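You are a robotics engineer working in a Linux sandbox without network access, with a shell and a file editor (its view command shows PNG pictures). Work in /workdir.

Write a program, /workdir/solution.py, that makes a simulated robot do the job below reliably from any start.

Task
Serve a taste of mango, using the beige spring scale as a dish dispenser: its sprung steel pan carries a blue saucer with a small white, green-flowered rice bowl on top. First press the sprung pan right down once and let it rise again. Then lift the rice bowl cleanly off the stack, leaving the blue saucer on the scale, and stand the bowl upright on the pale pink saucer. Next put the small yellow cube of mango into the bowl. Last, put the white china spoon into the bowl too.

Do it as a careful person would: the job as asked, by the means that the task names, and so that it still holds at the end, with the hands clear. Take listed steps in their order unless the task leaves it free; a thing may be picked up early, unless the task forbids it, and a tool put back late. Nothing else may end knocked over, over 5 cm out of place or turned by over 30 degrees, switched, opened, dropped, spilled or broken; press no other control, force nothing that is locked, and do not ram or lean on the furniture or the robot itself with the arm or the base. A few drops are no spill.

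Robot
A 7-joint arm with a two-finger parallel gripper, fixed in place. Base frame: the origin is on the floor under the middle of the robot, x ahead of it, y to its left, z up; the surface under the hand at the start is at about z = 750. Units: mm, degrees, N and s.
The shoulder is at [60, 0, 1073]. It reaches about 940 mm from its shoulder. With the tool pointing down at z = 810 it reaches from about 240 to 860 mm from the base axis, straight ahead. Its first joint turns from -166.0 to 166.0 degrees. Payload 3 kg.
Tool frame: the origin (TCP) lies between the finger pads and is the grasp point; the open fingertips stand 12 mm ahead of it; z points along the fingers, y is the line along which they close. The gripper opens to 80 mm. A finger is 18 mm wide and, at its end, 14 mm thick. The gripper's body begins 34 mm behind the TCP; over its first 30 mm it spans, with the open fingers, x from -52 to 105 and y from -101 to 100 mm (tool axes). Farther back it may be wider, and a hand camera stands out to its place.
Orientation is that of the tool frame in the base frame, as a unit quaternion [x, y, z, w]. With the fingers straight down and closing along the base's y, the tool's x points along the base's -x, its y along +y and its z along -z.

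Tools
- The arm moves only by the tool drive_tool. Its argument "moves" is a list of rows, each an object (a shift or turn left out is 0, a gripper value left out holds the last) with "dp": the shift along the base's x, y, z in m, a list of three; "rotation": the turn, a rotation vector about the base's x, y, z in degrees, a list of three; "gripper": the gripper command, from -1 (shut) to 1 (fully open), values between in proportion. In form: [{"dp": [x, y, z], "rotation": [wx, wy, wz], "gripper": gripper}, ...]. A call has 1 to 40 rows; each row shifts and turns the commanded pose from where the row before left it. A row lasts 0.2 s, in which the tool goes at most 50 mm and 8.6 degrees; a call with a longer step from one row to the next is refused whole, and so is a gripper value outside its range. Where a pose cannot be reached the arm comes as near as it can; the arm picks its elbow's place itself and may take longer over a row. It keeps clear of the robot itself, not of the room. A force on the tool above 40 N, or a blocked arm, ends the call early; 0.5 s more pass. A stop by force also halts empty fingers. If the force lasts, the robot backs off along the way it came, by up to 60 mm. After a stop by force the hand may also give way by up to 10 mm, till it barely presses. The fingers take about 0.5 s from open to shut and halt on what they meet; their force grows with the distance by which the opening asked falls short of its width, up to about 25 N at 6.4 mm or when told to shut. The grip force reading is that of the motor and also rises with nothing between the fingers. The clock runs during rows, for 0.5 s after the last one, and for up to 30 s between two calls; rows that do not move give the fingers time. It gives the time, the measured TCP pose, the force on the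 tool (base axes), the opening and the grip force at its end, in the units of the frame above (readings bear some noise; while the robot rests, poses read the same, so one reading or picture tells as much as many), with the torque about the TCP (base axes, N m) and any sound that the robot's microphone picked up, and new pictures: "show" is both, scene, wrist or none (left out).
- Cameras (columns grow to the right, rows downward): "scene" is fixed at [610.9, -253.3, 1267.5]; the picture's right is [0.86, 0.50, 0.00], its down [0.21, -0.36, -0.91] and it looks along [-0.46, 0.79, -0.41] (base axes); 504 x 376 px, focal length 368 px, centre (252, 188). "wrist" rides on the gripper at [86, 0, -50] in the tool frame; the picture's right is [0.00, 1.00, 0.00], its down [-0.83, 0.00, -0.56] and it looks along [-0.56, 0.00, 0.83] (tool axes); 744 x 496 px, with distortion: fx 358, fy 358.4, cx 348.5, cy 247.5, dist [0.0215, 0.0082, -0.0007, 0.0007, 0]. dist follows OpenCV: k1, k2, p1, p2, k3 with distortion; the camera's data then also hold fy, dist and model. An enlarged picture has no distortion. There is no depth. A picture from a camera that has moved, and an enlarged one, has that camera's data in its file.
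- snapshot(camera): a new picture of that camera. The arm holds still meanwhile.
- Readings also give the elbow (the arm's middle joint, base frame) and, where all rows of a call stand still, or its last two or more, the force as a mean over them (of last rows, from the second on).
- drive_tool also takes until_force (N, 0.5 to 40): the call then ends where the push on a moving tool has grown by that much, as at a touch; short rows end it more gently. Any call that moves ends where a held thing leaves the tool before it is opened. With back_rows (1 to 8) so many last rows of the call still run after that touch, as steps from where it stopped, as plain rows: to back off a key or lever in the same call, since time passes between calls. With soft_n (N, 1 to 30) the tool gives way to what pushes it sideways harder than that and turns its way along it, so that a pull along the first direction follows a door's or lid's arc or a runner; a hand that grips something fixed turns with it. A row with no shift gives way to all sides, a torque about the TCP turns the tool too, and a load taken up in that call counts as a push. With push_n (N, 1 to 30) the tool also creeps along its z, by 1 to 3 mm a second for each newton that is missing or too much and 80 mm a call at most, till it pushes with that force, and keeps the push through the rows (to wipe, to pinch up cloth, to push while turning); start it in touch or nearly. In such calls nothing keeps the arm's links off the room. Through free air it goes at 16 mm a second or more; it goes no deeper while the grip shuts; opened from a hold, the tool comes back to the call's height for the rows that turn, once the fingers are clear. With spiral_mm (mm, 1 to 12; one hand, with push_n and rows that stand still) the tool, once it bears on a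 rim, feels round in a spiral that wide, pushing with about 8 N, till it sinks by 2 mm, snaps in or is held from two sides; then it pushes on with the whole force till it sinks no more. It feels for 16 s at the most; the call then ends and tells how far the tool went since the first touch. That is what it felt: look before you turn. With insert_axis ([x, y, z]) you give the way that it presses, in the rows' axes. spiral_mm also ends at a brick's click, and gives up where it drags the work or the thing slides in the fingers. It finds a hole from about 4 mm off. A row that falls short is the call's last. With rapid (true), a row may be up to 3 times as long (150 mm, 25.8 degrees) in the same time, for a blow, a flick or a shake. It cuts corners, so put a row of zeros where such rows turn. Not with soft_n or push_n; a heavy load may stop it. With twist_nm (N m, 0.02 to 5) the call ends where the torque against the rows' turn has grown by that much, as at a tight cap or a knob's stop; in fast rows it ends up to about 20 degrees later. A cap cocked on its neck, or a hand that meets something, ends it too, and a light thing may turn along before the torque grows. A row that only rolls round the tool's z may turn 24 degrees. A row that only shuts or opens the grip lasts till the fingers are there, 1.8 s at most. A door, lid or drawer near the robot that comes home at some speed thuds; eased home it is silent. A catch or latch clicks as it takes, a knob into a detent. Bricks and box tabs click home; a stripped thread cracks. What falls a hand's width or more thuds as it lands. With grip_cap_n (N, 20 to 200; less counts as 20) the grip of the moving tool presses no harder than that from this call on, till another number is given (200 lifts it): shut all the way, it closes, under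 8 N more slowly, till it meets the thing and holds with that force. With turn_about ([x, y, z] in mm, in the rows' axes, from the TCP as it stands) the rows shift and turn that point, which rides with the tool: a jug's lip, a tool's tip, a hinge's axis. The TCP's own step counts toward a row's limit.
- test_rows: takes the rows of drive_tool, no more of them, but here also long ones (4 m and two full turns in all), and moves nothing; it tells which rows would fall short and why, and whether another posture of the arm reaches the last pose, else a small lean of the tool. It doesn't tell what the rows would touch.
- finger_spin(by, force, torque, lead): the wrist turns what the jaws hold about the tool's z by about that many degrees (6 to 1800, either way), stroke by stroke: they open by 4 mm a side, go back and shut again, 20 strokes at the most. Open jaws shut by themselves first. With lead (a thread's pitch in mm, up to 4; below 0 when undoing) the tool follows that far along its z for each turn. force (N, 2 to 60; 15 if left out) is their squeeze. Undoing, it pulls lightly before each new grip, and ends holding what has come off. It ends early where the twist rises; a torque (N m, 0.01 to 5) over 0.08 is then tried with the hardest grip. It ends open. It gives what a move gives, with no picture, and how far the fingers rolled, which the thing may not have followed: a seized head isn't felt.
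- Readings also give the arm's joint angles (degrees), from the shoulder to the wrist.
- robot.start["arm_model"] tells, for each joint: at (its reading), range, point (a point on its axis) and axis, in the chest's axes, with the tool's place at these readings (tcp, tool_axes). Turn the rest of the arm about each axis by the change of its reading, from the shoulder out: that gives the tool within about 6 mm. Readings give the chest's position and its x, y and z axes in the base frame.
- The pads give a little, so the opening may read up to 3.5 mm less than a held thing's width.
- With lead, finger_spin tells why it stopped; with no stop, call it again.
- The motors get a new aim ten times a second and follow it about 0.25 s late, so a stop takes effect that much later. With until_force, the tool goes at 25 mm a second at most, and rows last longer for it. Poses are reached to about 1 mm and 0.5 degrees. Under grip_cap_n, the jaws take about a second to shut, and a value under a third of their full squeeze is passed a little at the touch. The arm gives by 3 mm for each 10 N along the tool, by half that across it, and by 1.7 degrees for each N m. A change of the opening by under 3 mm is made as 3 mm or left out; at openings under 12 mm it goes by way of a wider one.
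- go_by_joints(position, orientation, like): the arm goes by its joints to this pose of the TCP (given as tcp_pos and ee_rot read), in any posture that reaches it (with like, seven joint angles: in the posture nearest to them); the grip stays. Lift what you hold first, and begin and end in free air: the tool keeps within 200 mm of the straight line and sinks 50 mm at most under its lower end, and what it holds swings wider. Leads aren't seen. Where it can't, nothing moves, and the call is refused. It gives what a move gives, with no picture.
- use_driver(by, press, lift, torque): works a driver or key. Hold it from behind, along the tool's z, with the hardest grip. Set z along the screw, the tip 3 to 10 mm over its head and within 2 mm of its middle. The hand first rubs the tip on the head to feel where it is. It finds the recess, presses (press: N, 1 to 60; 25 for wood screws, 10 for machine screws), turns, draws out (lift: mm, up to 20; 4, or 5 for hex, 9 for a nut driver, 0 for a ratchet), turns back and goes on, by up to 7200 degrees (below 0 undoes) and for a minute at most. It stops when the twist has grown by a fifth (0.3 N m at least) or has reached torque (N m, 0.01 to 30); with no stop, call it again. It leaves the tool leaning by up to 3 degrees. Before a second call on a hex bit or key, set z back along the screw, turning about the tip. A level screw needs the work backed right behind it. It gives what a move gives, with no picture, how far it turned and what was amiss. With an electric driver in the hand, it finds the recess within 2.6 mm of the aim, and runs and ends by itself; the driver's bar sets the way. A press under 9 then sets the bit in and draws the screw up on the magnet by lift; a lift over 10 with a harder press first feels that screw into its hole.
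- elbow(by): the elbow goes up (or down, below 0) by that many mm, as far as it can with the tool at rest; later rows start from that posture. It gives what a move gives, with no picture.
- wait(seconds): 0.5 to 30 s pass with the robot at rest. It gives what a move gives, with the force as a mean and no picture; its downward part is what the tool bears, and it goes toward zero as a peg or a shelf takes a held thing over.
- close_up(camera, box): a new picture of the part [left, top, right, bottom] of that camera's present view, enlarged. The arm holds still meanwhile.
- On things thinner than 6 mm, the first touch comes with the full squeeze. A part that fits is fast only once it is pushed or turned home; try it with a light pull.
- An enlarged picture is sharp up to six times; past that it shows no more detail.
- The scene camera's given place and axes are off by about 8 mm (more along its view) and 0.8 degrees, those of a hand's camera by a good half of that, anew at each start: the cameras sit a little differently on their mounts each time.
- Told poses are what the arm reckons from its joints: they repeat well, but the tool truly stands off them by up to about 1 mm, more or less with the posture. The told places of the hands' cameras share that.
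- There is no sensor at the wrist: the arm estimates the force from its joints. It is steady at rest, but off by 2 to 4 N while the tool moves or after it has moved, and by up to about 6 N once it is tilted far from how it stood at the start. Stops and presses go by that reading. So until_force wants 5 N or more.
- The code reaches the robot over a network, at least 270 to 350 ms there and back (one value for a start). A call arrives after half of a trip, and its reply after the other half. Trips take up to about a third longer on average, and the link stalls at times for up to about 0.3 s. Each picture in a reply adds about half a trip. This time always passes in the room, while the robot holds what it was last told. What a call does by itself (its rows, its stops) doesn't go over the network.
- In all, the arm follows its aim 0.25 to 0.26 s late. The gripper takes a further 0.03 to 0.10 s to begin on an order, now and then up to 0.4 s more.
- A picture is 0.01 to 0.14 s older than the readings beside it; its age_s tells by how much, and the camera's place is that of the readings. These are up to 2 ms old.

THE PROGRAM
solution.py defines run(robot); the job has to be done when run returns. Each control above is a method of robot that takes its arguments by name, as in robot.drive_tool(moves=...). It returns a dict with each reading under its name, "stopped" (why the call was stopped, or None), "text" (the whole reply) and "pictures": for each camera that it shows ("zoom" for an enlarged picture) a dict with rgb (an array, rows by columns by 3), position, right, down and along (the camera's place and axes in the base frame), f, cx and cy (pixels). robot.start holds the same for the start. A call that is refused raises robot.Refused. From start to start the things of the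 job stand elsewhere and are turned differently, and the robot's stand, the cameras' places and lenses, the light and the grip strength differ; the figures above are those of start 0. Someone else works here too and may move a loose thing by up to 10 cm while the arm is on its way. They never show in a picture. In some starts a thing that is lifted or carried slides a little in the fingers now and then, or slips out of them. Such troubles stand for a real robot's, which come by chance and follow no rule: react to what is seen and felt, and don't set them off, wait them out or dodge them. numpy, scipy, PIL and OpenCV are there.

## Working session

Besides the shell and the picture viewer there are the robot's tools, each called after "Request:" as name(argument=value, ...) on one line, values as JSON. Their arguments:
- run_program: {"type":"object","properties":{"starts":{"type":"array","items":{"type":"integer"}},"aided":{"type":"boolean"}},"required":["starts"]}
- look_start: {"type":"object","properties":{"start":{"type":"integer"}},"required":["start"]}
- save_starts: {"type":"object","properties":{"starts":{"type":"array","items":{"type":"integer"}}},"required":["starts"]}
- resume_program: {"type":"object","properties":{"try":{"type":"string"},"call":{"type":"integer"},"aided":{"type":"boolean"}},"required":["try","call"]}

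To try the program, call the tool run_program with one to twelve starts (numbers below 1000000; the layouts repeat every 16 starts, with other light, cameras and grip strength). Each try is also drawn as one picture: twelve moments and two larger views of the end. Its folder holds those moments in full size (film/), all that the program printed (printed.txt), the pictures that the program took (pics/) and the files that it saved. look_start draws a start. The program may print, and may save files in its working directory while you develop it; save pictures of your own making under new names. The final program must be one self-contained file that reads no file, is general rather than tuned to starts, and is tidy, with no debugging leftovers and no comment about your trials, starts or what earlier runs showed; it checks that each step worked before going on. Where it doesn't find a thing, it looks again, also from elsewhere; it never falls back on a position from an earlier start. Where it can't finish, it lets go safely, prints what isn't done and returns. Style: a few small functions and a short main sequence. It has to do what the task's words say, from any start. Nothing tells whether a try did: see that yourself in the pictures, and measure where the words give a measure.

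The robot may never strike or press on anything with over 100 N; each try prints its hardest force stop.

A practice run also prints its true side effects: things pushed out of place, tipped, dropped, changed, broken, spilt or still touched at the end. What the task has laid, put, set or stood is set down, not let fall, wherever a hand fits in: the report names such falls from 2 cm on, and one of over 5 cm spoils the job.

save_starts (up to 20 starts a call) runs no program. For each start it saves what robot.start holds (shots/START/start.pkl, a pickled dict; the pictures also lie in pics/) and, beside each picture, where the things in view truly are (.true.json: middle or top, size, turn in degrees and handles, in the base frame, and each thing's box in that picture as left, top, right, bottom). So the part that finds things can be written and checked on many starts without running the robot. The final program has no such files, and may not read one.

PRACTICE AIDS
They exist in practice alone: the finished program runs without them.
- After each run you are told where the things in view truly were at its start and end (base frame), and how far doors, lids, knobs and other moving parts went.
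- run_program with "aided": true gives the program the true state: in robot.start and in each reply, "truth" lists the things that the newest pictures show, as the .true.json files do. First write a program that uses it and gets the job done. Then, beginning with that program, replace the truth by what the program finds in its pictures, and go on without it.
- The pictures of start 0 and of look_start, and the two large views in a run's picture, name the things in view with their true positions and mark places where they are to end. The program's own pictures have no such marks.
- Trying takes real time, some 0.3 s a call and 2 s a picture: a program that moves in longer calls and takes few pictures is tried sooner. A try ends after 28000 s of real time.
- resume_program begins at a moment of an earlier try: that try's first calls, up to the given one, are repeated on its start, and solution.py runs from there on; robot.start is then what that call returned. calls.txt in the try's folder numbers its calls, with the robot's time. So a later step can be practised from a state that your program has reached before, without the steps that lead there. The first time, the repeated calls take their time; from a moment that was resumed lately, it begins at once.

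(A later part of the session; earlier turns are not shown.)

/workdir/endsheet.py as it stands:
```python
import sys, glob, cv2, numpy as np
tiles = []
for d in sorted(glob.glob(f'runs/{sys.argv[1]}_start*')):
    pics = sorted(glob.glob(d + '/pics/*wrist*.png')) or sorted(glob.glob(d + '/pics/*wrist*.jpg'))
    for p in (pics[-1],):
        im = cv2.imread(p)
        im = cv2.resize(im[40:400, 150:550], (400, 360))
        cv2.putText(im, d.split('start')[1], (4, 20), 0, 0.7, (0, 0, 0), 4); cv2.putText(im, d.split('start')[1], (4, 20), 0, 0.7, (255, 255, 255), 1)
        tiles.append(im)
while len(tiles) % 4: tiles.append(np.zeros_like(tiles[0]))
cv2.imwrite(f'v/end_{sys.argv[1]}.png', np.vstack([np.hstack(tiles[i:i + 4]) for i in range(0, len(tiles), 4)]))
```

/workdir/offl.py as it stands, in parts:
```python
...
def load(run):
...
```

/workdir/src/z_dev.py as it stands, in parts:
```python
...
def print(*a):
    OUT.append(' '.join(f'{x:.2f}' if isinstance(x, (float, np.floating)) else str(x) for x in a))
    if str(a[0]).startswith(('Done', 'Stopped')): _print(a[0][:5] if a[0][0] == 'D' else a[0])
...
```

Request:
run_program(starts=[830000,840004,850006,860008,870001,880011,890007,900016,910020,920022,930024,940005])

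```text
start 830000: the program ran to its end; ended at 283 s after 142 calls; force stops 0; side effects: none; picture: runs/083_start830000/film.png
truly, at the start (base frame, mm): spring scale pan middle [354.0, 636.0, 951.0], slid to 2.2 (shut 0.0, open 22.0); green-flowered rice bowl middle [354.0, 636.0, 979.0], turned -135.0 degrees; melamine saucer middle [379.0, 283.0, 761.0], turned 93.0 degrees; mango piece middle [199.0, 541.0, 762.0], turned -156.0 degrees; china spoon middle [11.0, 733.0, 757.0], turned -138.0 degrees; melamine saucer middle [354.0, 636.0, 958.0], turned -135.0 degrees
truly, at the end (base frame, mm): spring scale pan middle [354.0, 636.0, 952.0], slid to 0.6 (shut 0.0, open 22.0); green-flowered rice bowl middle [380.0, 285.0, 782.0], turned -133.0 degrees; melamine saucer middle [380.0, 283.0, 761.0], turned 93.0 degrees; mango piece middle [380.0, 284.0, 770.0], turned -153.0 degrees; china spoon middle [392.0, 301.0, 803.0], turned -143.0 degrees; melamine saucer middle [354.0, 637.0, 960.0], turned -135.0 degrees; spring scale middle [354.0, 636.0, 833.0], turned -135.0 degrees
truly, parts that move: spring scale pan slides from 0 (shut) to 22 (open) mm: 2.2 at the start, 0.6 to 22 on the way, 0.6 at the end; spring scale needle turns from 0 (shut) to 360 (open) degrees: 35.2 at the start, 35.2 to 35.2 on the way, 35.2 at the end; salad spinner crank turns from 0 (shut) to 360 (open) degrees: 0 at the start, 0 to 0 on the way, 0 at the end
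Done: the bowl stands on the pink saucer with the mango and the spoon in it.

start 840004: the program ran to its end; ended at 294 s after 139 calls; force stops 0; side effects: none; picture: runs/083_start840004/film.png
truly, at the start (base frame, mm): spring scale pan middle [354.0, 566.0, 951.0], slid to 2.2 (shut 0.0, open 22.0); green-flowered rice bowl middle [354.0, 566.0, 979.0], turned -135.0 degrees; melamine saucer middle [441.0, 181.0, 761.0], turned -11.0 degrees; mango piece middle [59.0, 583.0, 762.0], turned -74.0 degrees; china spoon middle [163.0, 682.0, 757.0], turned 179.0 degrees; melamine saucer middle [354.0, 566.0, 958.0], turned -135.0 degrees
truly, at the end (base frame, mm): spring scale pan middle [354.0, 566.0, 952.0], slid to 0.6 (shut 0.0, open 22.0); green-flowered rice bowl middle [443.0, 182.0, 782.0], turned -137.0 degrees; melamine saucer middle [441.0, 181.0, 761.0], turned -11.0 degrees; mango piece middle [443.0, 180.0, 770.0], turned -66.0 degrees; china spoon middle [459.0, 183.0, 802.0], turned -176.0 degrees; melamine saucer middle [354.0, 566.0, 960.0], turned -135.0 degrees; spring scale middle [354.0, 566.0, 833.0], turned -135.0 degrees
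truly, parts that move: spring scale pan slides from 0 (shut) to 22 (open) mm: 2.2 at the start, 0.6 to 22 on the way, 0.6 at the end; spring scale needle turns from 0 (shut) to 360 (open) degrees: 35.2 at the start, 35.2 to 35.2 on the way, 35.2 at the end; salad spinner crank turns from 0 (shut) to 360 (open) degrees: 0 at the start, 0 to 0 on the way, 0 at the end; salad spinner lid turns from 0 (shut) to 100 (open) degrees: -0 at the start, -0 to -0 on the way, -0 at the end
Done: the bowl stands on the pink saucer with the mango and the spoon in it.

start 850006: the program ran to its end; ended at 289 s after 142 calls; force stops 0; side effects: none; picture: runs/083_start850006/film.png
truly, at the start (base frame, mm): spring scale pan middle [424.0, 566.0, 951.0], slid to 2.2 (shut 0.0, open 22.0); green-flowered rice bowl middle [424.0, 566.0, 979.0], turned -135.0 degrees; melamine saucer middle [439.0, 196.0, 761.0], turned 161.0 degrees; mango piece middle [288.0, 582.0, 762.0], turned 54.0 degrees; china spoon middle [263.0, 373.0, 757.0], turned -8.0 degrees; melamine saucer middle [424.0, 566.0, 958.0], turned -135.0 degrees
truly, at the end (base frame, mm): spring scale pan middle [424.0, 566.0, 952.0], slid to 0.6 (shut 0.0, open 22.0); green-flowered rice bowl middle [440.0, 198.0, 782.0], turned -132.0 degrees; melamine saucer middle [439.0, 196.0, 761.0], turned 161.0 degrees; mango piece middle [437.0, 196.0, 770.0], turned 39.0 degrees; china spoon middle [423.0, 199.0, 803.0], turned -12.0 degrees; melamine saucer middle [424.0, 566.0, 960.0], turned -135.0 degrees; spring scale needle middle [376.0, 608.0, 857.0], turned to 9.9 degrees (shut 0.0, open 360.0); spring scale middle [424.0, 566.0, 833.0], turned -135.0 degrees
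truly, parts that move: spring scale pan slides from 0 (shut) to 22 (open) mm: 2.2 at the start, 0.6 to 22 on the way, 0.6 at the end; spring scale needle turns from 0 (shut) to 360 (open) degrees: 35.2 at the start, 9.9 to 356.4 on the way, 9.9 at the end; salad spinner crank turns from 0 (shut) to 360 (open) degrees: 0 at the start, 0 to 0 on the way, 0 at the end
Done: the bowl stands on the pink saucer with the mango and the spoon in it.

start 860008: the program ran to its end; ended at 282 s after 142 calls; force stops 0; side effects: none; picture: runs/083_start860008/film.png
truly, at the start (base frame, mm): spring scale pan middle [354.0, 636.0, 951.0], slid to 2.2 (shut 0.0, open 22.0); green-flowered rice bowl middle [354.0, 636.0, 979.0], turned -135.0 degrees; melamine saucer middle [472.0, 314.0, 761.0], turned -53.0 degrees; mango piece middle [307.0, 451.0, 762.0], turned -30.0 degrees; china spoon middle [38.0, 734.0, 757.0], turned -115.0 degrees; melamine saucer middle [354.0, 636.0, 958.0], turned -135.0 degrees
truly, at the end (base frame, mm): spring scale pan middle [354.0, 637.0, 952.0], slid to 0.6 (shut 0.0, open 22.0); green-flowered rice bowl middle [471.0, 315.0, 782.0], turned -135.0 degrees; melamine saucer middle [472.0, 314.0, 761.0], turned -53.0 degrees; mango piece middle [468.0, 317.0, 770.0], turned -31.0 degrees; china spoon middle [471.0, 332.0, 802.0], turned -96.0 degrees; melamine saucer middle [354.0, 637.0, 960.0], turned -135.0 degrees; spring scale middle [354.0, 637.0, 833.0], turned -135.0 degrees
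truly, parts that move: spring scale pan slides from 0 (shut) to 22 (open) mm: 2.2 at the start, 0.6 to 22 on the way, 0.6 at the end; spring scale needle turns from 0 (shut) to 360 (open) degrees: 35.2 at the start, 10 to 35.2 on the way, 10 at the end; salad spinner crank turns from 0 (shut) to 360 (open) degrees: 0 at the start, 0 to 0 on the way, 0 at the end; salad spinner lid turns from 0 (shut) to 100 (open) degrees: -0 at the start, -0 to -0 on the way, -0 at the end
Done: the bowl stands on the pink saucer with the mango and the spoon in it.

start 870001: the program ran to its end; ended at 230 s after 117 calls; force stops 0; side effects: none; picture: runs/083_start870001/film.png
truly, at the start (base frame, mm): spring scale pan middle [424.0, 636.0, 951.0], slid to 2.2 (shut 0.0, open 22.0); green-flowered rice bowl middle [424.0, 636.0, 979.0], turned -135.0 degrees; melamine saucer middle [505.0, 317.0, 761.0], turned 32.0 degrees; mango piece middle [308.0, 485.0, 762.0], turned 139.0 degrees; china spoon middle [189.0, 739.0, 757.0], turned -28.0 degrees; melamine saucer middle [424.0, 636.0, 958.0], turned -135.0 degrees
truly, at the end (base frame, mm): spring scale pan middle [424.0, 637.0, 952.0], slid to 0.6 (shut 0.0, open 22.0); green-flowered rice bowl middle [503.0, 315.0, 782.0], turned -132.0 degrees; melamine saucer middle [505.0, 317.0, 761.0], turned 32.0 degrees; mango piece middle [507.0, 318.0, 770.0], turned 141.0 degrees; china spoon middle [488.0, 321.0, 802.0], turned -24.0 degrees; melamine saucer middle [424.0, 636.0, 960.0], turned -135.0 degrees
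truly, parts that move: spring scale pan slides from 0 (shut) to 22 (open) mm: 2.2 at the start, 0.6 to 22 on the way, 0.6 at the end; spring scale needle turns from 0 (shut) to 360 (open) degrees: 35.2 at the start, 10 to 356.4 on the way, 10 at the end; salad spinner crank turns from 0 (shut) to 360 (open) degrees: 0 at the start, 0 to 0 on the way, 0 at the end
Done: the bowl stands on the pink saucer with the mango and the spoon in it.

start 880011: the program ran to its end; ended at 302 s after 142 calls; force stops 0; side effects: none; picture: runs/083_start880011/film.png
truly, at the start (base frame, mm): spring scale pan middle [424.0, 566.0, 951.0], slid to 2.2 (shut 0.0, open 22.0); green-flowered rice bowl middle [424.0, 566.0, 979.0], turned -135.0 degrees; melamine saucer middle [554.0, 238.0, 761.0], turned -44.0 degrees; mango piece middle [121.0, 554.0, 762.0], turned 13.0 degrees; china spoon middle [215.0, 461.0, 757.0], turned 161.0 degrees; melamine saucer middle [424.0, 566.0, 958.0], turned -135.0 degrees
truly, at the end (base frame, mm): spring scale pan middle [424.0, 566.0, 952.0], slid to 0.6 (shut 0.0, open 22.0); green-flowered rice bowl middle [556.0, 239.0, 782.0], turned -132.0 degrees; melamine saucer middle [554.0, 238.0, 761.0], turned -44.0 degrees; mango piece middle [555.0, 239.0, 770.0], turned 11.0 degrees; china spoon middle [579.0, 229.0, 805.0], turned 156.0 degrees; melamine saucer middle [424.0, 566.0, 960.0], turned -135.0 degrees; spring scale middle [424.0, 566.0, 833.0], turned -135.0 degrees
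truly, parts that move: spring scale pan slides from 0 (shut) to 22 (open) mm: 2.2 at the start, 0.6 to 22 on the way, 0.6 at the end; spring scale needle turns from 0 (shut) to 360 (open) degrees: 35.2 at the start, 35.2 to 35.2 on the way, 35.2 at the end; salad spinner crank turns from 0 (shut) to 360 (open) degrees: 0 at the start, 0 to 0 on the way, 0 at the end
Done: the bowl stands on the pink saucer with the mango and the spoon in it.

start 890007: the program ran to its end; ended at 306 s after 146 calls; force stops 0; side effects: none; picture: runs/083_start890007/film.png
truly, at the start (base frame, mm): spring scale pan middle [389.0, 672.0, 951.0], slid to 2.2 (shut 0.0, open 22.0); green-flowered rice bowl middle [389.0, 672.0, 979.0], turned -135.0 degrees; melamine saucer middle [487.0, 298.0, 761.0], turned 89.0 degrees; mango piece middle [142.0, 713.0, 762.0], turned 6.0 degrees; china spoon middle [53.0, 675.0, 757.0], turned -76.0 degrees; melamine saucer middle [389.0, 672.0, 958.0], turned -135.0 degrees
truly, at the end (base frame, mm): spring scale pan middle [389.0, 672.0, 952.0], slid to 0.6 (shut 0.0, open 22.0); green-flowered rice bowl middle [486.0, 299.0, 782.0], turned -134.0 degrees; melamine saucer middle [487.0, 298.0, 761.0], turned 89.0 degrees; mango piece middle [486.0, 299.0, 770.0], turned -3.0 degrees; china spoon middle [473.0, 333.0, 807.0], turned -71.0 degrees; melamine saucer middle [389.0, 672.0, 960.0], turned -135.0 degrees
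truly, parts that move: spring scale pan slides from 0 (shut) to 22 (open) mm: 2.2 at the start, 0.6 to 22 on the way, 0.6 at the end; spring scale needle turns from 0 (shut) to 360 (open) degrees: 35.2 at the start, 35.2 to 35.2 on the way, 35.2 at the end; salad spinner crank turns from 0 (shut) to 360 (open) degrees: 0 at the start, 0 to 0 on the way, 0 at the end
Done: the bowl stands on the pink saucer with the mango and the spoon in it.

start 900016: the program ran to its end; ended at 321 s after 159 calls; force stops 0; side effects: none; picture: runs/083_start900016/film.png
truly, at the start (base frame, mm): spring scale pan middle [354.0, 636.0, 951.0], slid to 2.2 (shut 0.0, open 22.0); green-flowered rice bowl middle [354.0, 636.0, 979.0], turned -135.0 degrees; melamine saucer middle [379.0, 283.0, 761.0], turned 93.0 degrees; mango piece middle [199.0, 541.0, 762.0], turned -156.0 degrees; china spoon middle [11.0, 733.0, 757.0], turned -138.0 degrees; melamine saucer middle [354.0, 636.0, 958.0], turned -135.0 degrees
truly, at the end (base frame, mm): spring scale pan middle [354.0, 636.0, 952.0], slid to 0.6 (shut 0.0, open 22.0); green-flowered rice bowl middle [381.0, 287.0, 782.0], turned -128.0 degrees; melamine saucer middle [379.0, 283.0, 761.0], turned 93.0 degrees; mango piece middle [379.0, 285.0, 770.0], turned -156.0 degrees; china spoon middle [392.0, 300.0, 803.0], turned -133.0 degrees; melamine saucer middle [354.0, 637.0, 960.0], turned -135.0 degrees; spring scale needle middle [306.0, 679.0, 857.0], turned to 9.9 degrees (shut 0.0, open 360.0); spring scale middle [354.0, 636.0, 833.0], turned -135.0 degrees
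truly, parts that move: spring scale pan slides from 0 (shut) to 22 (open) mm: 2.2 at the start, 0.6 to 22 on the way, 0.6 at the end; spring scale needle turns from 0 (shut) to 360 (open) degrees: 35.2 at the start, 9.9 to 356.4 on the way, 9.9 at the end; salad spinner crank turns from 0 (shut) to 360 (open) degrees: 0 at the start, 0 to 0 on the way, 0 at the end
Done: the bowl stands on the pink saucer with the mango and the spoon in it.

start 910020: the program ran to its end; ended at 297 s after 171 calls; force stops 0; side effects: none; picture: runs/083_start910020/film.png
truly, at the start (base frame, mm): spring scale pan middle [354.0, 566.0, 951.0], slid to 2.2 (shut 0.0, open 22.0); green-flowered rice bowl middle [354.0, 566.0, 979.0], turned -135.0 degrees; melamine saucer middle [441.0, 181.0, 761.0], turned -11.0 degrees; mango piece middle [59.0, 583.0, 762.0], turned -74.0 degrees; china spoon middle [163.0, 682.0, 757.0], turned 179.0 degrees; melamine saucer middle [354.0, 566.0, 958.0], turned -135.0 degrees
truly, at the end (base frame, mm): spring scale pan middle [354.0, 566.0, 952.0], slid to 0.6 (shut 0.0, open 22.0); green-flowered rice bowl middle [443.0, 179.0, 782.0], turned -134.0 degrees; melamine saucer middle [441.0, 181.0, 761.0], turned -11.0 degrees; mango piece middle [445.0, 179.0, 770.0], turned -74.0 degrees; china spoon middle [460.0, 173.0, 802.0], turned 168.0 degrees; melamine saucer middle [354.0, 566.0, 960.0], turned -135.0 degrees; spring scale middle [354.0, 566.0, 833.0], turned -135.0 degrees
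truly, parts that move: spring scale pan slides from 0 (shut) to 22 (open) mm: 2.2 at the start, 0.6 to 22 on the way, 0.6 at the end; spring scale needle turns from 0 (shut) to 360 (open) degrees: 35.2 at the start, 35.2 to 35.2 on the way, 35.2 at the end; salad spinner crank turns from 0 (shut) to 360 (open) degrees: 0 at the start, 0 to 0 on the way, 0 at the end; salad spinner lid turns from 0 (shut) to 100 (open) degrees: -0 at the start, -0 to -0 on the way, -0 at the end
Done: the bowl stands on the pink saucer with the mango and the spoon in it.

start 920022: the program ran to its end; ended at 317 s after 159 calls; force stops 0; side effects: none; picture: runs/083_start920022/film.png
truly, at the start (base frame, mm): spring scale pan middle [424.0, 566.0, 951.0], slid to 2.2 (shut 0.0, open 22.0); green-flowered rice bowl middle [424.0, 566.0, 979.0], turned -135.0 degrees; melamine saucer middle [439.0, 196.0, 761.0], turned 161.0 degrees; mango piece middle [288.0, 582.0, 762.0], turned 54.0 degrees; china spoon middle [263.0, 373.0, 757.0], turned -8.0 degrees; melamine saucer middle [424.0, 566.0, 958.0], turned -135.0 degrees
truly, at the end (base frame, mm): spring scale pan middle [424.0, 566.0, 952.0], slid to 0.6 (shut 0.0, open 22.0); green-flowered rice bowl middle [440.0, 197.0, 782.0], turned -132.0 degrees; melamine saucer middle [439.0, 196.0, 761.0], turned 161.0 degrees; mango piece middle [436.0, 196.0, 770.0], turned 37.0 degrees; china spoon middle [423.0, 201.0, 803.0], turned -12.0 degrees; melamine saucer middle [424.0, 566.0, 960.0], turned -135.0 degrees; spring scale needle middle [376.0, 608.0, 857.0], turned to 10.0 degrees (shut 0.0, open 360.0); spring scale middle [424.0, 566.0, 833.0], turned -135.0 degrees
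truly, parts that move: spring scale pan slides from 0 (shut) to 22 (open) mm: 2.2 at the start, 0.6 to 22 on the way, 0.6 at the end; spring scale needle turns from 0 (shut) to 360 (open) degrees: 35.2 at the start, 10 to 356.4 on the way, 10 at the end; salad spinner crank turns from 0 (shut) to 360 (open) degrees: 0 at the start, 0 to 0 on the way, 0 at the end
Done: the bowl stands on the pink saucer with the mango and the spoon in it.

start 930024: the program ran to its end; ended at 227 s after 115 calls; force stops 0; side effects: none; picture: runs/083_start930024/film.png
truly, at the start (base frame, mm): spring scale pan middle [354.0, 636.0, 951.0], slid to 2.2 (shut 0.0, open 22.0); green-flowered rice bowl middle [354.0, 636.0, 979.0], turned -135.0 degrees; melamine saucer middle [472.0, 314.0, 761.0], turned -53.0 degrees; mango piece middle [307.0, 451.0, 762.0], turned -30.0 degrees; china spoon middle [38.0, 734.0, 757.0], turned -115.0 degrees; melamine saucer middle [354.0, 636.0, 958.0], turned -135.0 degrees
truly, at the end (base frame, mm): spring scale pan middle [354.0, 637.0, 952.0], slid to 0.6 (shut 0.0, open 22.0); green-flowered rice bowl middle [473.0, 314.0, 782.0], turned -134.0 degrees; melamine saucer middle [472.0, 314.0, 761.0], turned -53.0 degrees; mango piece middle [474.0, 314.0, 770.0], turned -38.0 degrees; china spoon middle [478.0, 332.0, 802.0], turned -122.0 degrees; melamine saucer middle [354.0, 636.0, 960.0], turned -135.0 degrees; spring scale needle middle [306.0, 679.0, 857.0], turned to 9.9 degrees (shut 0.0, open 360.0); spring scale middle [354.0, 637.0, 833.0], turned -135.0 degrees
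truly, parts that move: spring scale pan slides from 0 (shut) to 22 (open) mm: 2.2 at the start, 0.6 to 22 on the way, 0.6 at the end; spring scale needle turns from 0 (shut) to 360 (open) degrees: 35.2 at the start, 9.9 to 35.2 on the way, 9.9 at the end; salad spinner crank turns from 0 (shut) to 360 (open) degrees: 0 at the start, 0 to 0 on the way, 0 at the end
Done: the bowl stands on the pink saucer with the mango and the spoon in it.

start 940005: the program ran to its end; ended at 294 s after 145 calls; force stops 0; side effects: none; picture: runs/083_start940005/film.png
truly, at the start (base frame, mm): spring scale pan middle [460.0, 601.0, 951.0], slid to 2.2 (shut 0.0, open 22.0); green-flowered rice bowl middle [460.0, 601.0, 979.0], turned -135.0 degrees; melamine saucer middle [513.0, 325.0, 761.0], turned 140.0 degrees; mango piece middle [296.0, 705.0, 762.0], turned 37.0 degrees; china spoon middle [276.0, 617.0, 757.0], turned -26.0 degrees; melamine saucer middle [460.0, 601.0, 958.0], turned -135.0 degrees
truly, at the end (base frame, mm): spring scale pan middle [460.0, 601.0, 952.0], slid to 0.6 (shut 0.0, open 22.0); green-flowered rice bowl middle [512.0, 328.0, 782.0], turned -132.0 degrees; melamine saucer middle [513.0, 325.0, 761.0], turned 140.0 degrees; mango piece middle [510.0, 329.0, 770.0], turned 27.0 degrees; china spoon middle [496.0, 334.0, 802.0], turned -26.0 degrees; melamine saucer middle [460.0, 601.0, 960.0], turned -135.0 degrees; spring scale needle middle [412.0, 644.0, 857.0], turned to 10.0 degrees (shut 0.0, open 360.0)
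truly, parts that move: spring scale pan slides from 0 (shut) to 22 (open) mm: 2.2 at the start, 0.6 to 22 on the way, 0.6 at the end; spring scale needle turns from 0 (shut) to 360 (open) degrees: 35.2 at the start, 10 to 356.4 on the way, 10 at the end; salad spinner crank turns from 0 (shut) to 360 (open) degrees: 0 at the start, 0 to 0 on the way, 0 at the end
Done: the bowl stands on the pink saucer with the mango and the spoon in it.
```

```bash
cd /workdir && python3 endsheet.py 083 && for d in runs/083_start*; do echo $d $(ls $d/pics/*wrist.png | wc -l); done
```

```text
runs/083_start830000 18
runs/083_start840004 18
runs/083_start850006 18
runs/083_start860008 23
runs/083_start870001 18
runs/083_start880011 18
runs/083_start890007 19
runs/083_start900016 20
runs/083_start910020 18
runs/083_start920022 20
runs/083_start930024 18
runs/083_start940005 18
```

View /workdir/v/end_083.png

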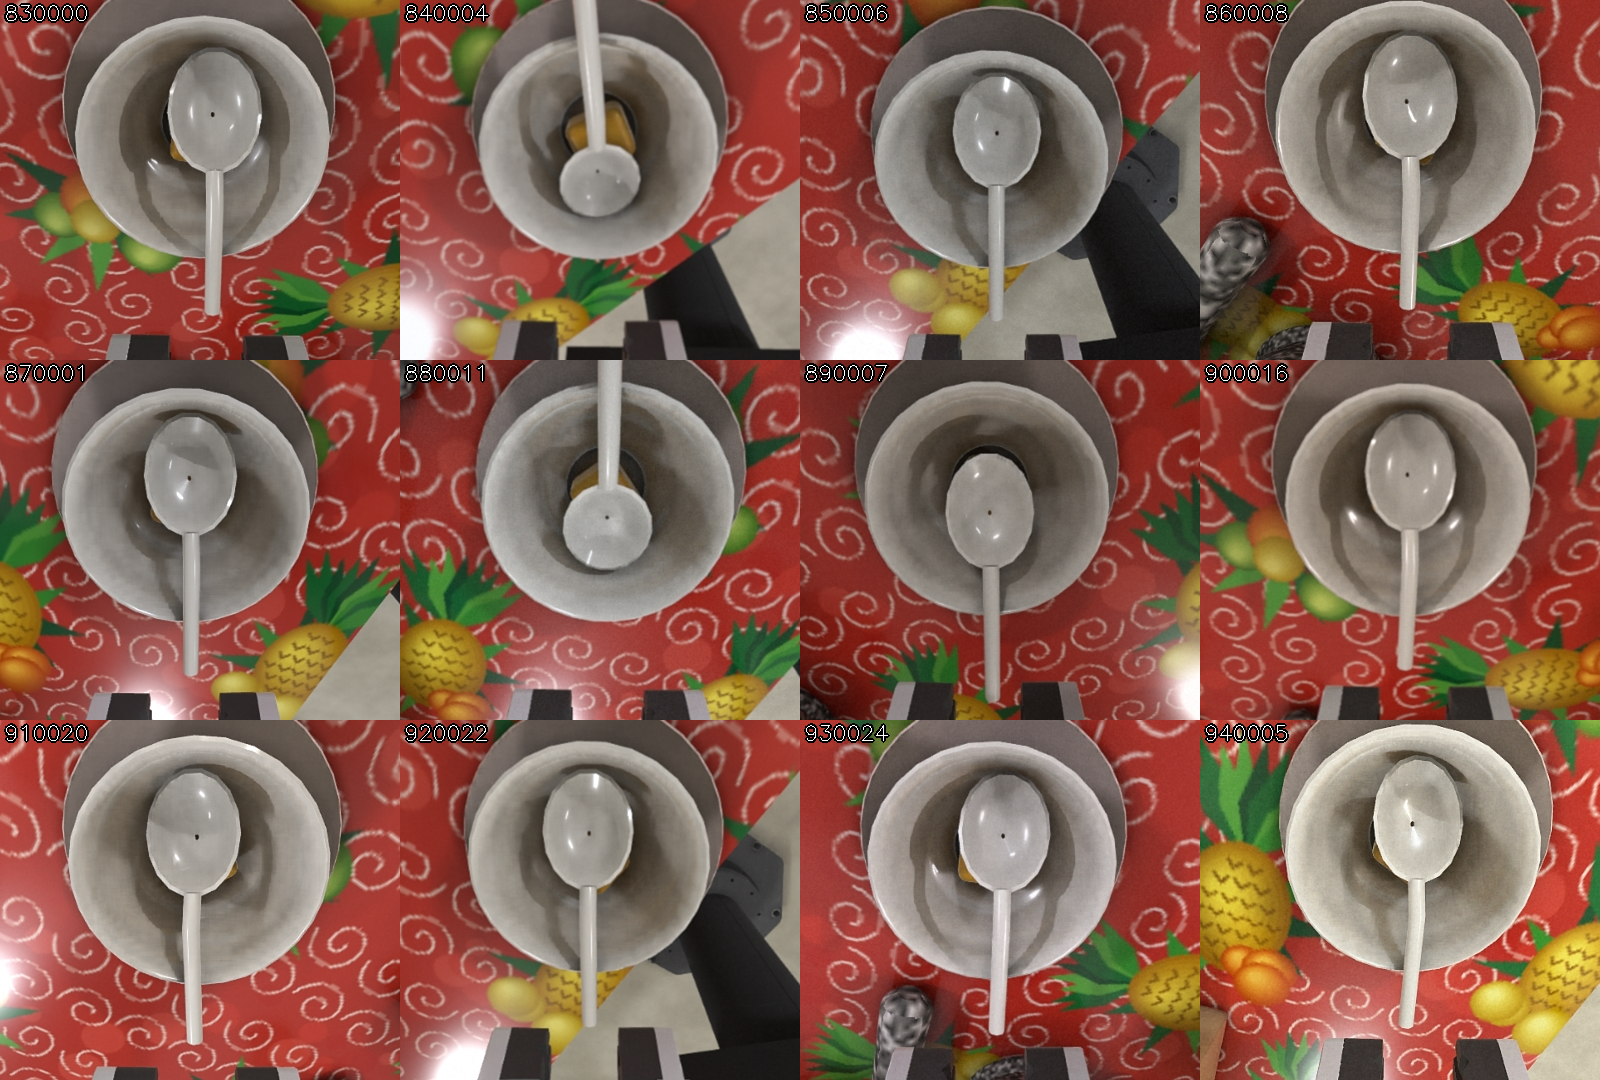

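```bash
cd /workdir && cat > strip.py <<'EOF'
import sys, glob, cv2, numpy as np
rows = []
for d in sys.argv[2:]:
    pics = sorted(glob.glob(f'runs/{d}/pics/*wrist.png'))[6:]
    tiles = []
    for p in pics:
        im = cv2.resize(cv2.imread(p)[:, 60:640], (200, 171), interpolation=cv2.INTER_AREA)
        t = d[-6:] + ' ' + p.split('/')[-1][:3]
        cv2.putText(im, t, (2, 14), 0, 0.45, (0, 0, 0), 3); cv2.putText(im, t, (2, 14), 0, 0.45, (255, 255, 255), 1)
        tiles.append(im)
    while len(tiles) % 9: tiles.append(np.zeros_like(tiles[0]))
    rows += [np.hstack(tiles[i:i + 9]) for i in range(0, len(tiles), 9)]
cv2.imwrite(sys.argv[1], np.vstack(rows))
EOF
python3 strip.py v/s1.png 082_start740007 082_start760010 083_start860008; python3 strip.py v/s2.png 082_start770011 083_start890007 083_start900016 083_start920022
```

```text
(no output)
```

View /workdir/v/s1.png

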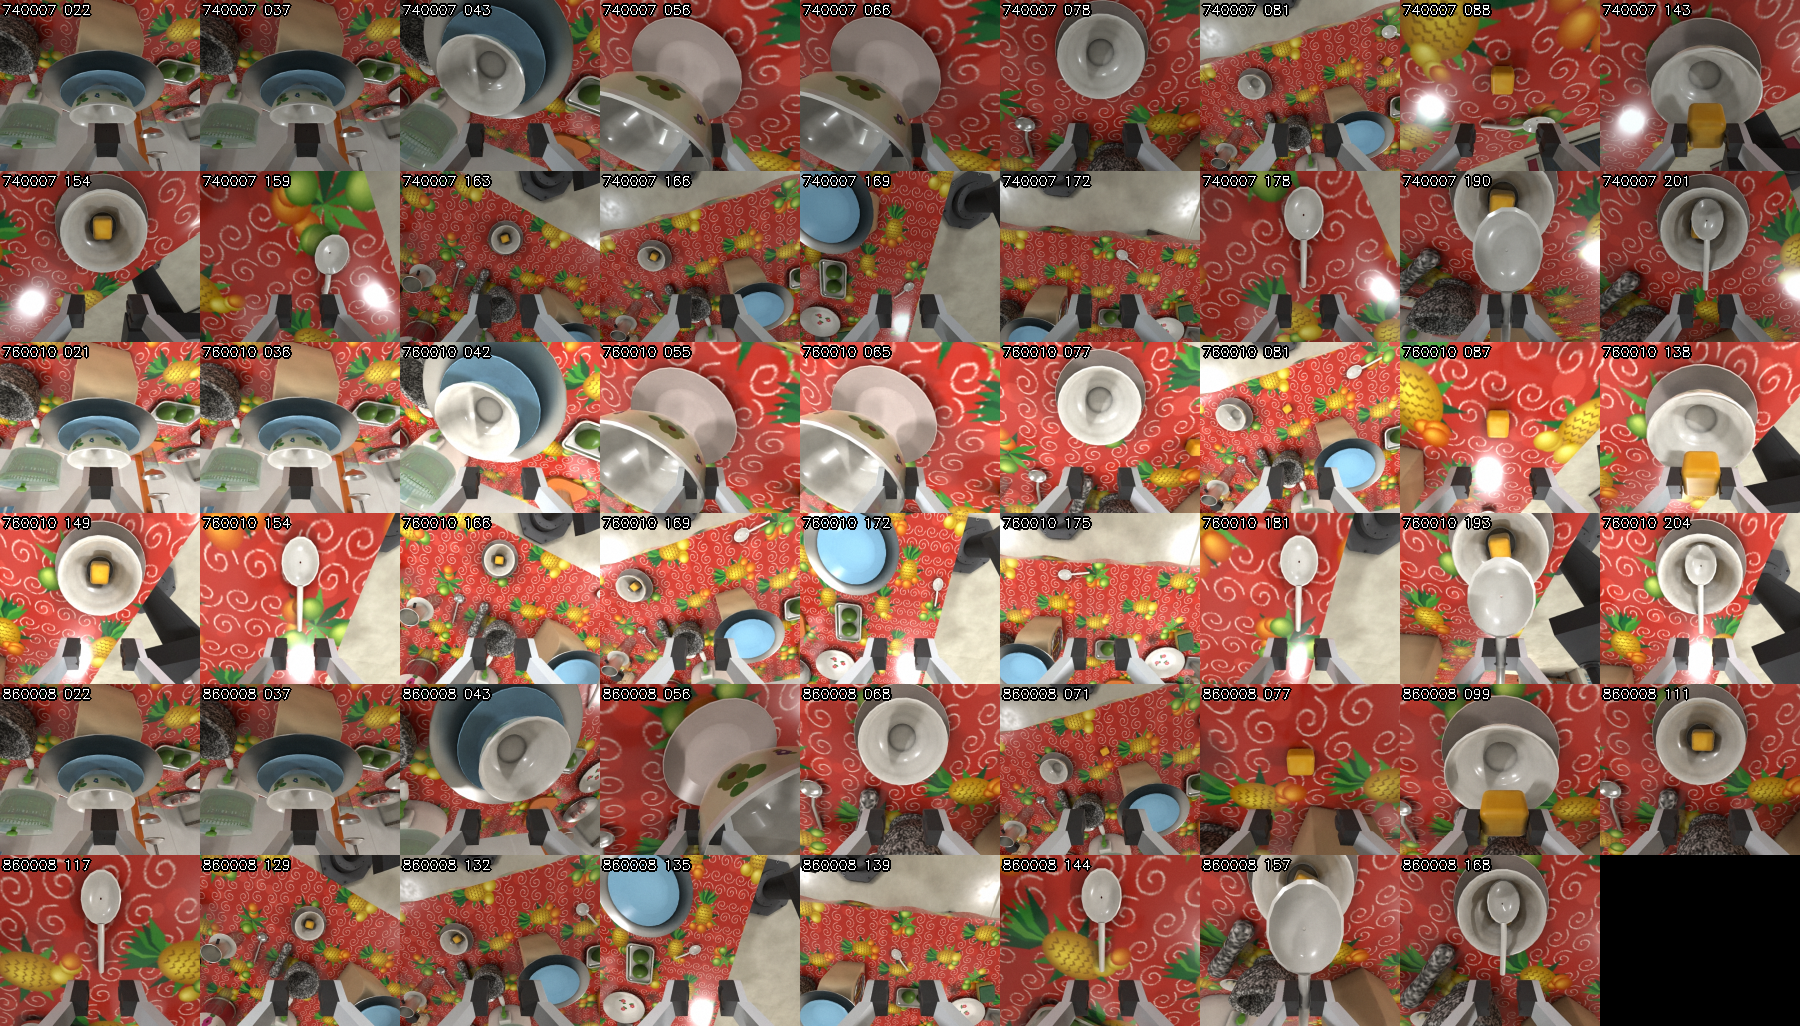

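View /workdir/v/s2.png

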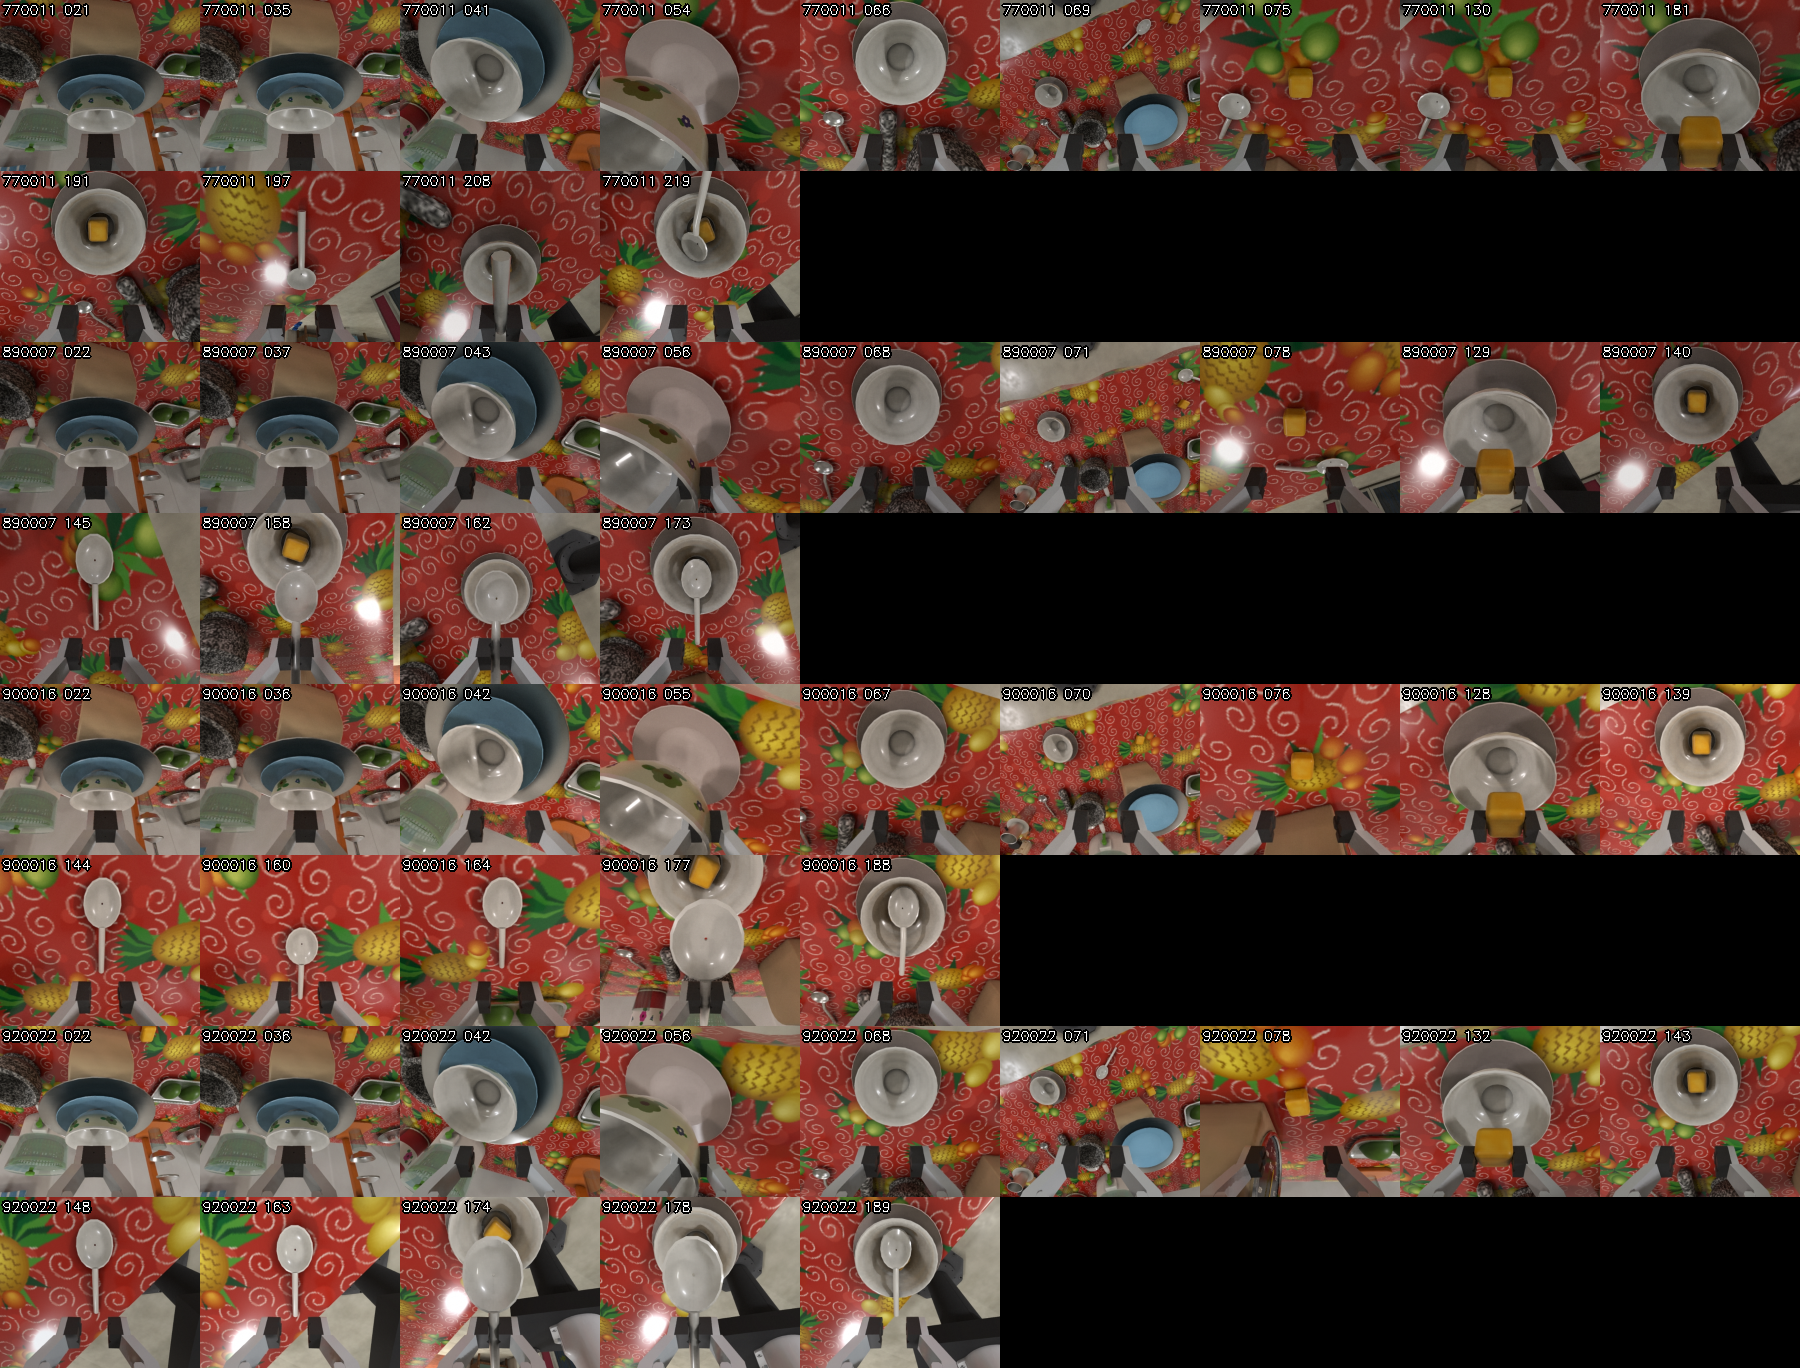

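```bash
cd /workdir && sed -n 118,140p runs/083_start900016/calls.txt | tr '\n' ';'; echo; echo; sed -n 120,150p runs/083_start920022/calls.txt | tr '\n' ';'; echo; python3 - <<'EOF'
import json, numpy as np
for d, ns in (('083_start900016', (144,160,164,177)), ('083_start920022', (148,163,174,178))):
    for n in ns:
        j = json.load(open(f'runs/{d}/pics/{n}_wrist.json'))
        print(d, n, np.round(j['position']), np.round(j['along'], 2))
EOF
ls runs/083_start900016/film; diff solution.py runs/083_start900016/solution.py && echo same
```

```text
118 251.8 s snapshot;119 253.4 s test_rows;120 254.5 s drive_tool;121 258.4 s drive_tool;122 260.0 s drive_tool;123 261.1 s drive_tool;124 263.8 s drive_tool;125 265.2 s wait;126 266.9 s drive_tool;127 268.0 s drive_tool;128 269.5 s drive_tool;129 270.0 s test_rows;130 270.4 s test_rows;131 271.5 s drive_tool;132 271.9 s snapshot;133 273.4 s test_rows;134 273.8 s test_rows;135 275.3 s drive_tool;136 275.7 s snapshot;137 277.2 s test_rows;138 278.4 s drive_tool;139 282.3 s drive_tool;140 284.0 s drive_tool;

120 253.2 s snapshot;121 254.8 s test_rows;122 255.8 s drive_tool;123 259.9 s drive_tool;124 261.5 s drive_tool;125 262.5 s drive_tool;126 264.1 s drive_tool;127 265.7 s drive_tool;128 267.4 s drive_tool;129 268.9 s drive_tool;130 269.3 s test_rows;131 269.6 s test_rows;132 270.7 s drive_tool;133 271.0 s snapshot;134 272.5 s test_rows;135 273.5 s drive_tool;136 277.5 s drive_tool;137 279.2 s drive_tool;138 280.2 s drive_tool;139 282.8 s drive_tool;140 283.2 s test_rows;141 283.5 s test_rows;142 290.7 s drive_tool;143 291.0 s snapshot;144 292.3 s test_rows;145 292.6 s test_rows;146 294.2 s drive_tool;147 294.6 s snapshot;148 295.9 s test_rows;149 297.1 s drive_tool;150 301.4 s drive_tool;
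083_start900016 144 [-30. 699. 903.] [ 0.3   0.28 -0.91]
083_start900016 160 [-31. 700. 903.] [ 0.31  0.27 -0.91]
083_start900016 164 [ -7. 721. 890.] [ 0.43  0.36 -0.83]
083_start900016 177 [336. 234. 922.] [ 0.54  0.62 -0.58]
083_start920022 148 [321. 364. 903.] [-0.41  0.05 -0.91]
083_start920022 163 [320. 364. 903.] [-0.4   0.05 -0.91]
083_start920022 174 [508. 183. 942.] [-0.68  0.14 -0.72]
083_start920022 178 [497. 183. 962.] [-0.52  0.12 -0.85]
00_0s.png
01_18s.png
02_63s.png
03_81s.png
04_104s.png
05_125s.png
06_140s.png
07_169s.png
08_202s.png
09_240s.png
10_282s.png
11_321s.png
same
```

```bash
cd /workdir && grep -nE "open\(|pickle|truth|start ?[0-9]|TODO|debug|print\(" solution.py; python3 -m pyflakes solution.py 2>/dev/null; wc -l solution.py
```

```text
952:        print("Done: the bowl stands on the pink saucer with the mango and the spoon in it.")
954:        print(f"Stopped, as {trouble}. Not done: {'; '.join(name for name, _ in steps)}.")
955 solution.py
```

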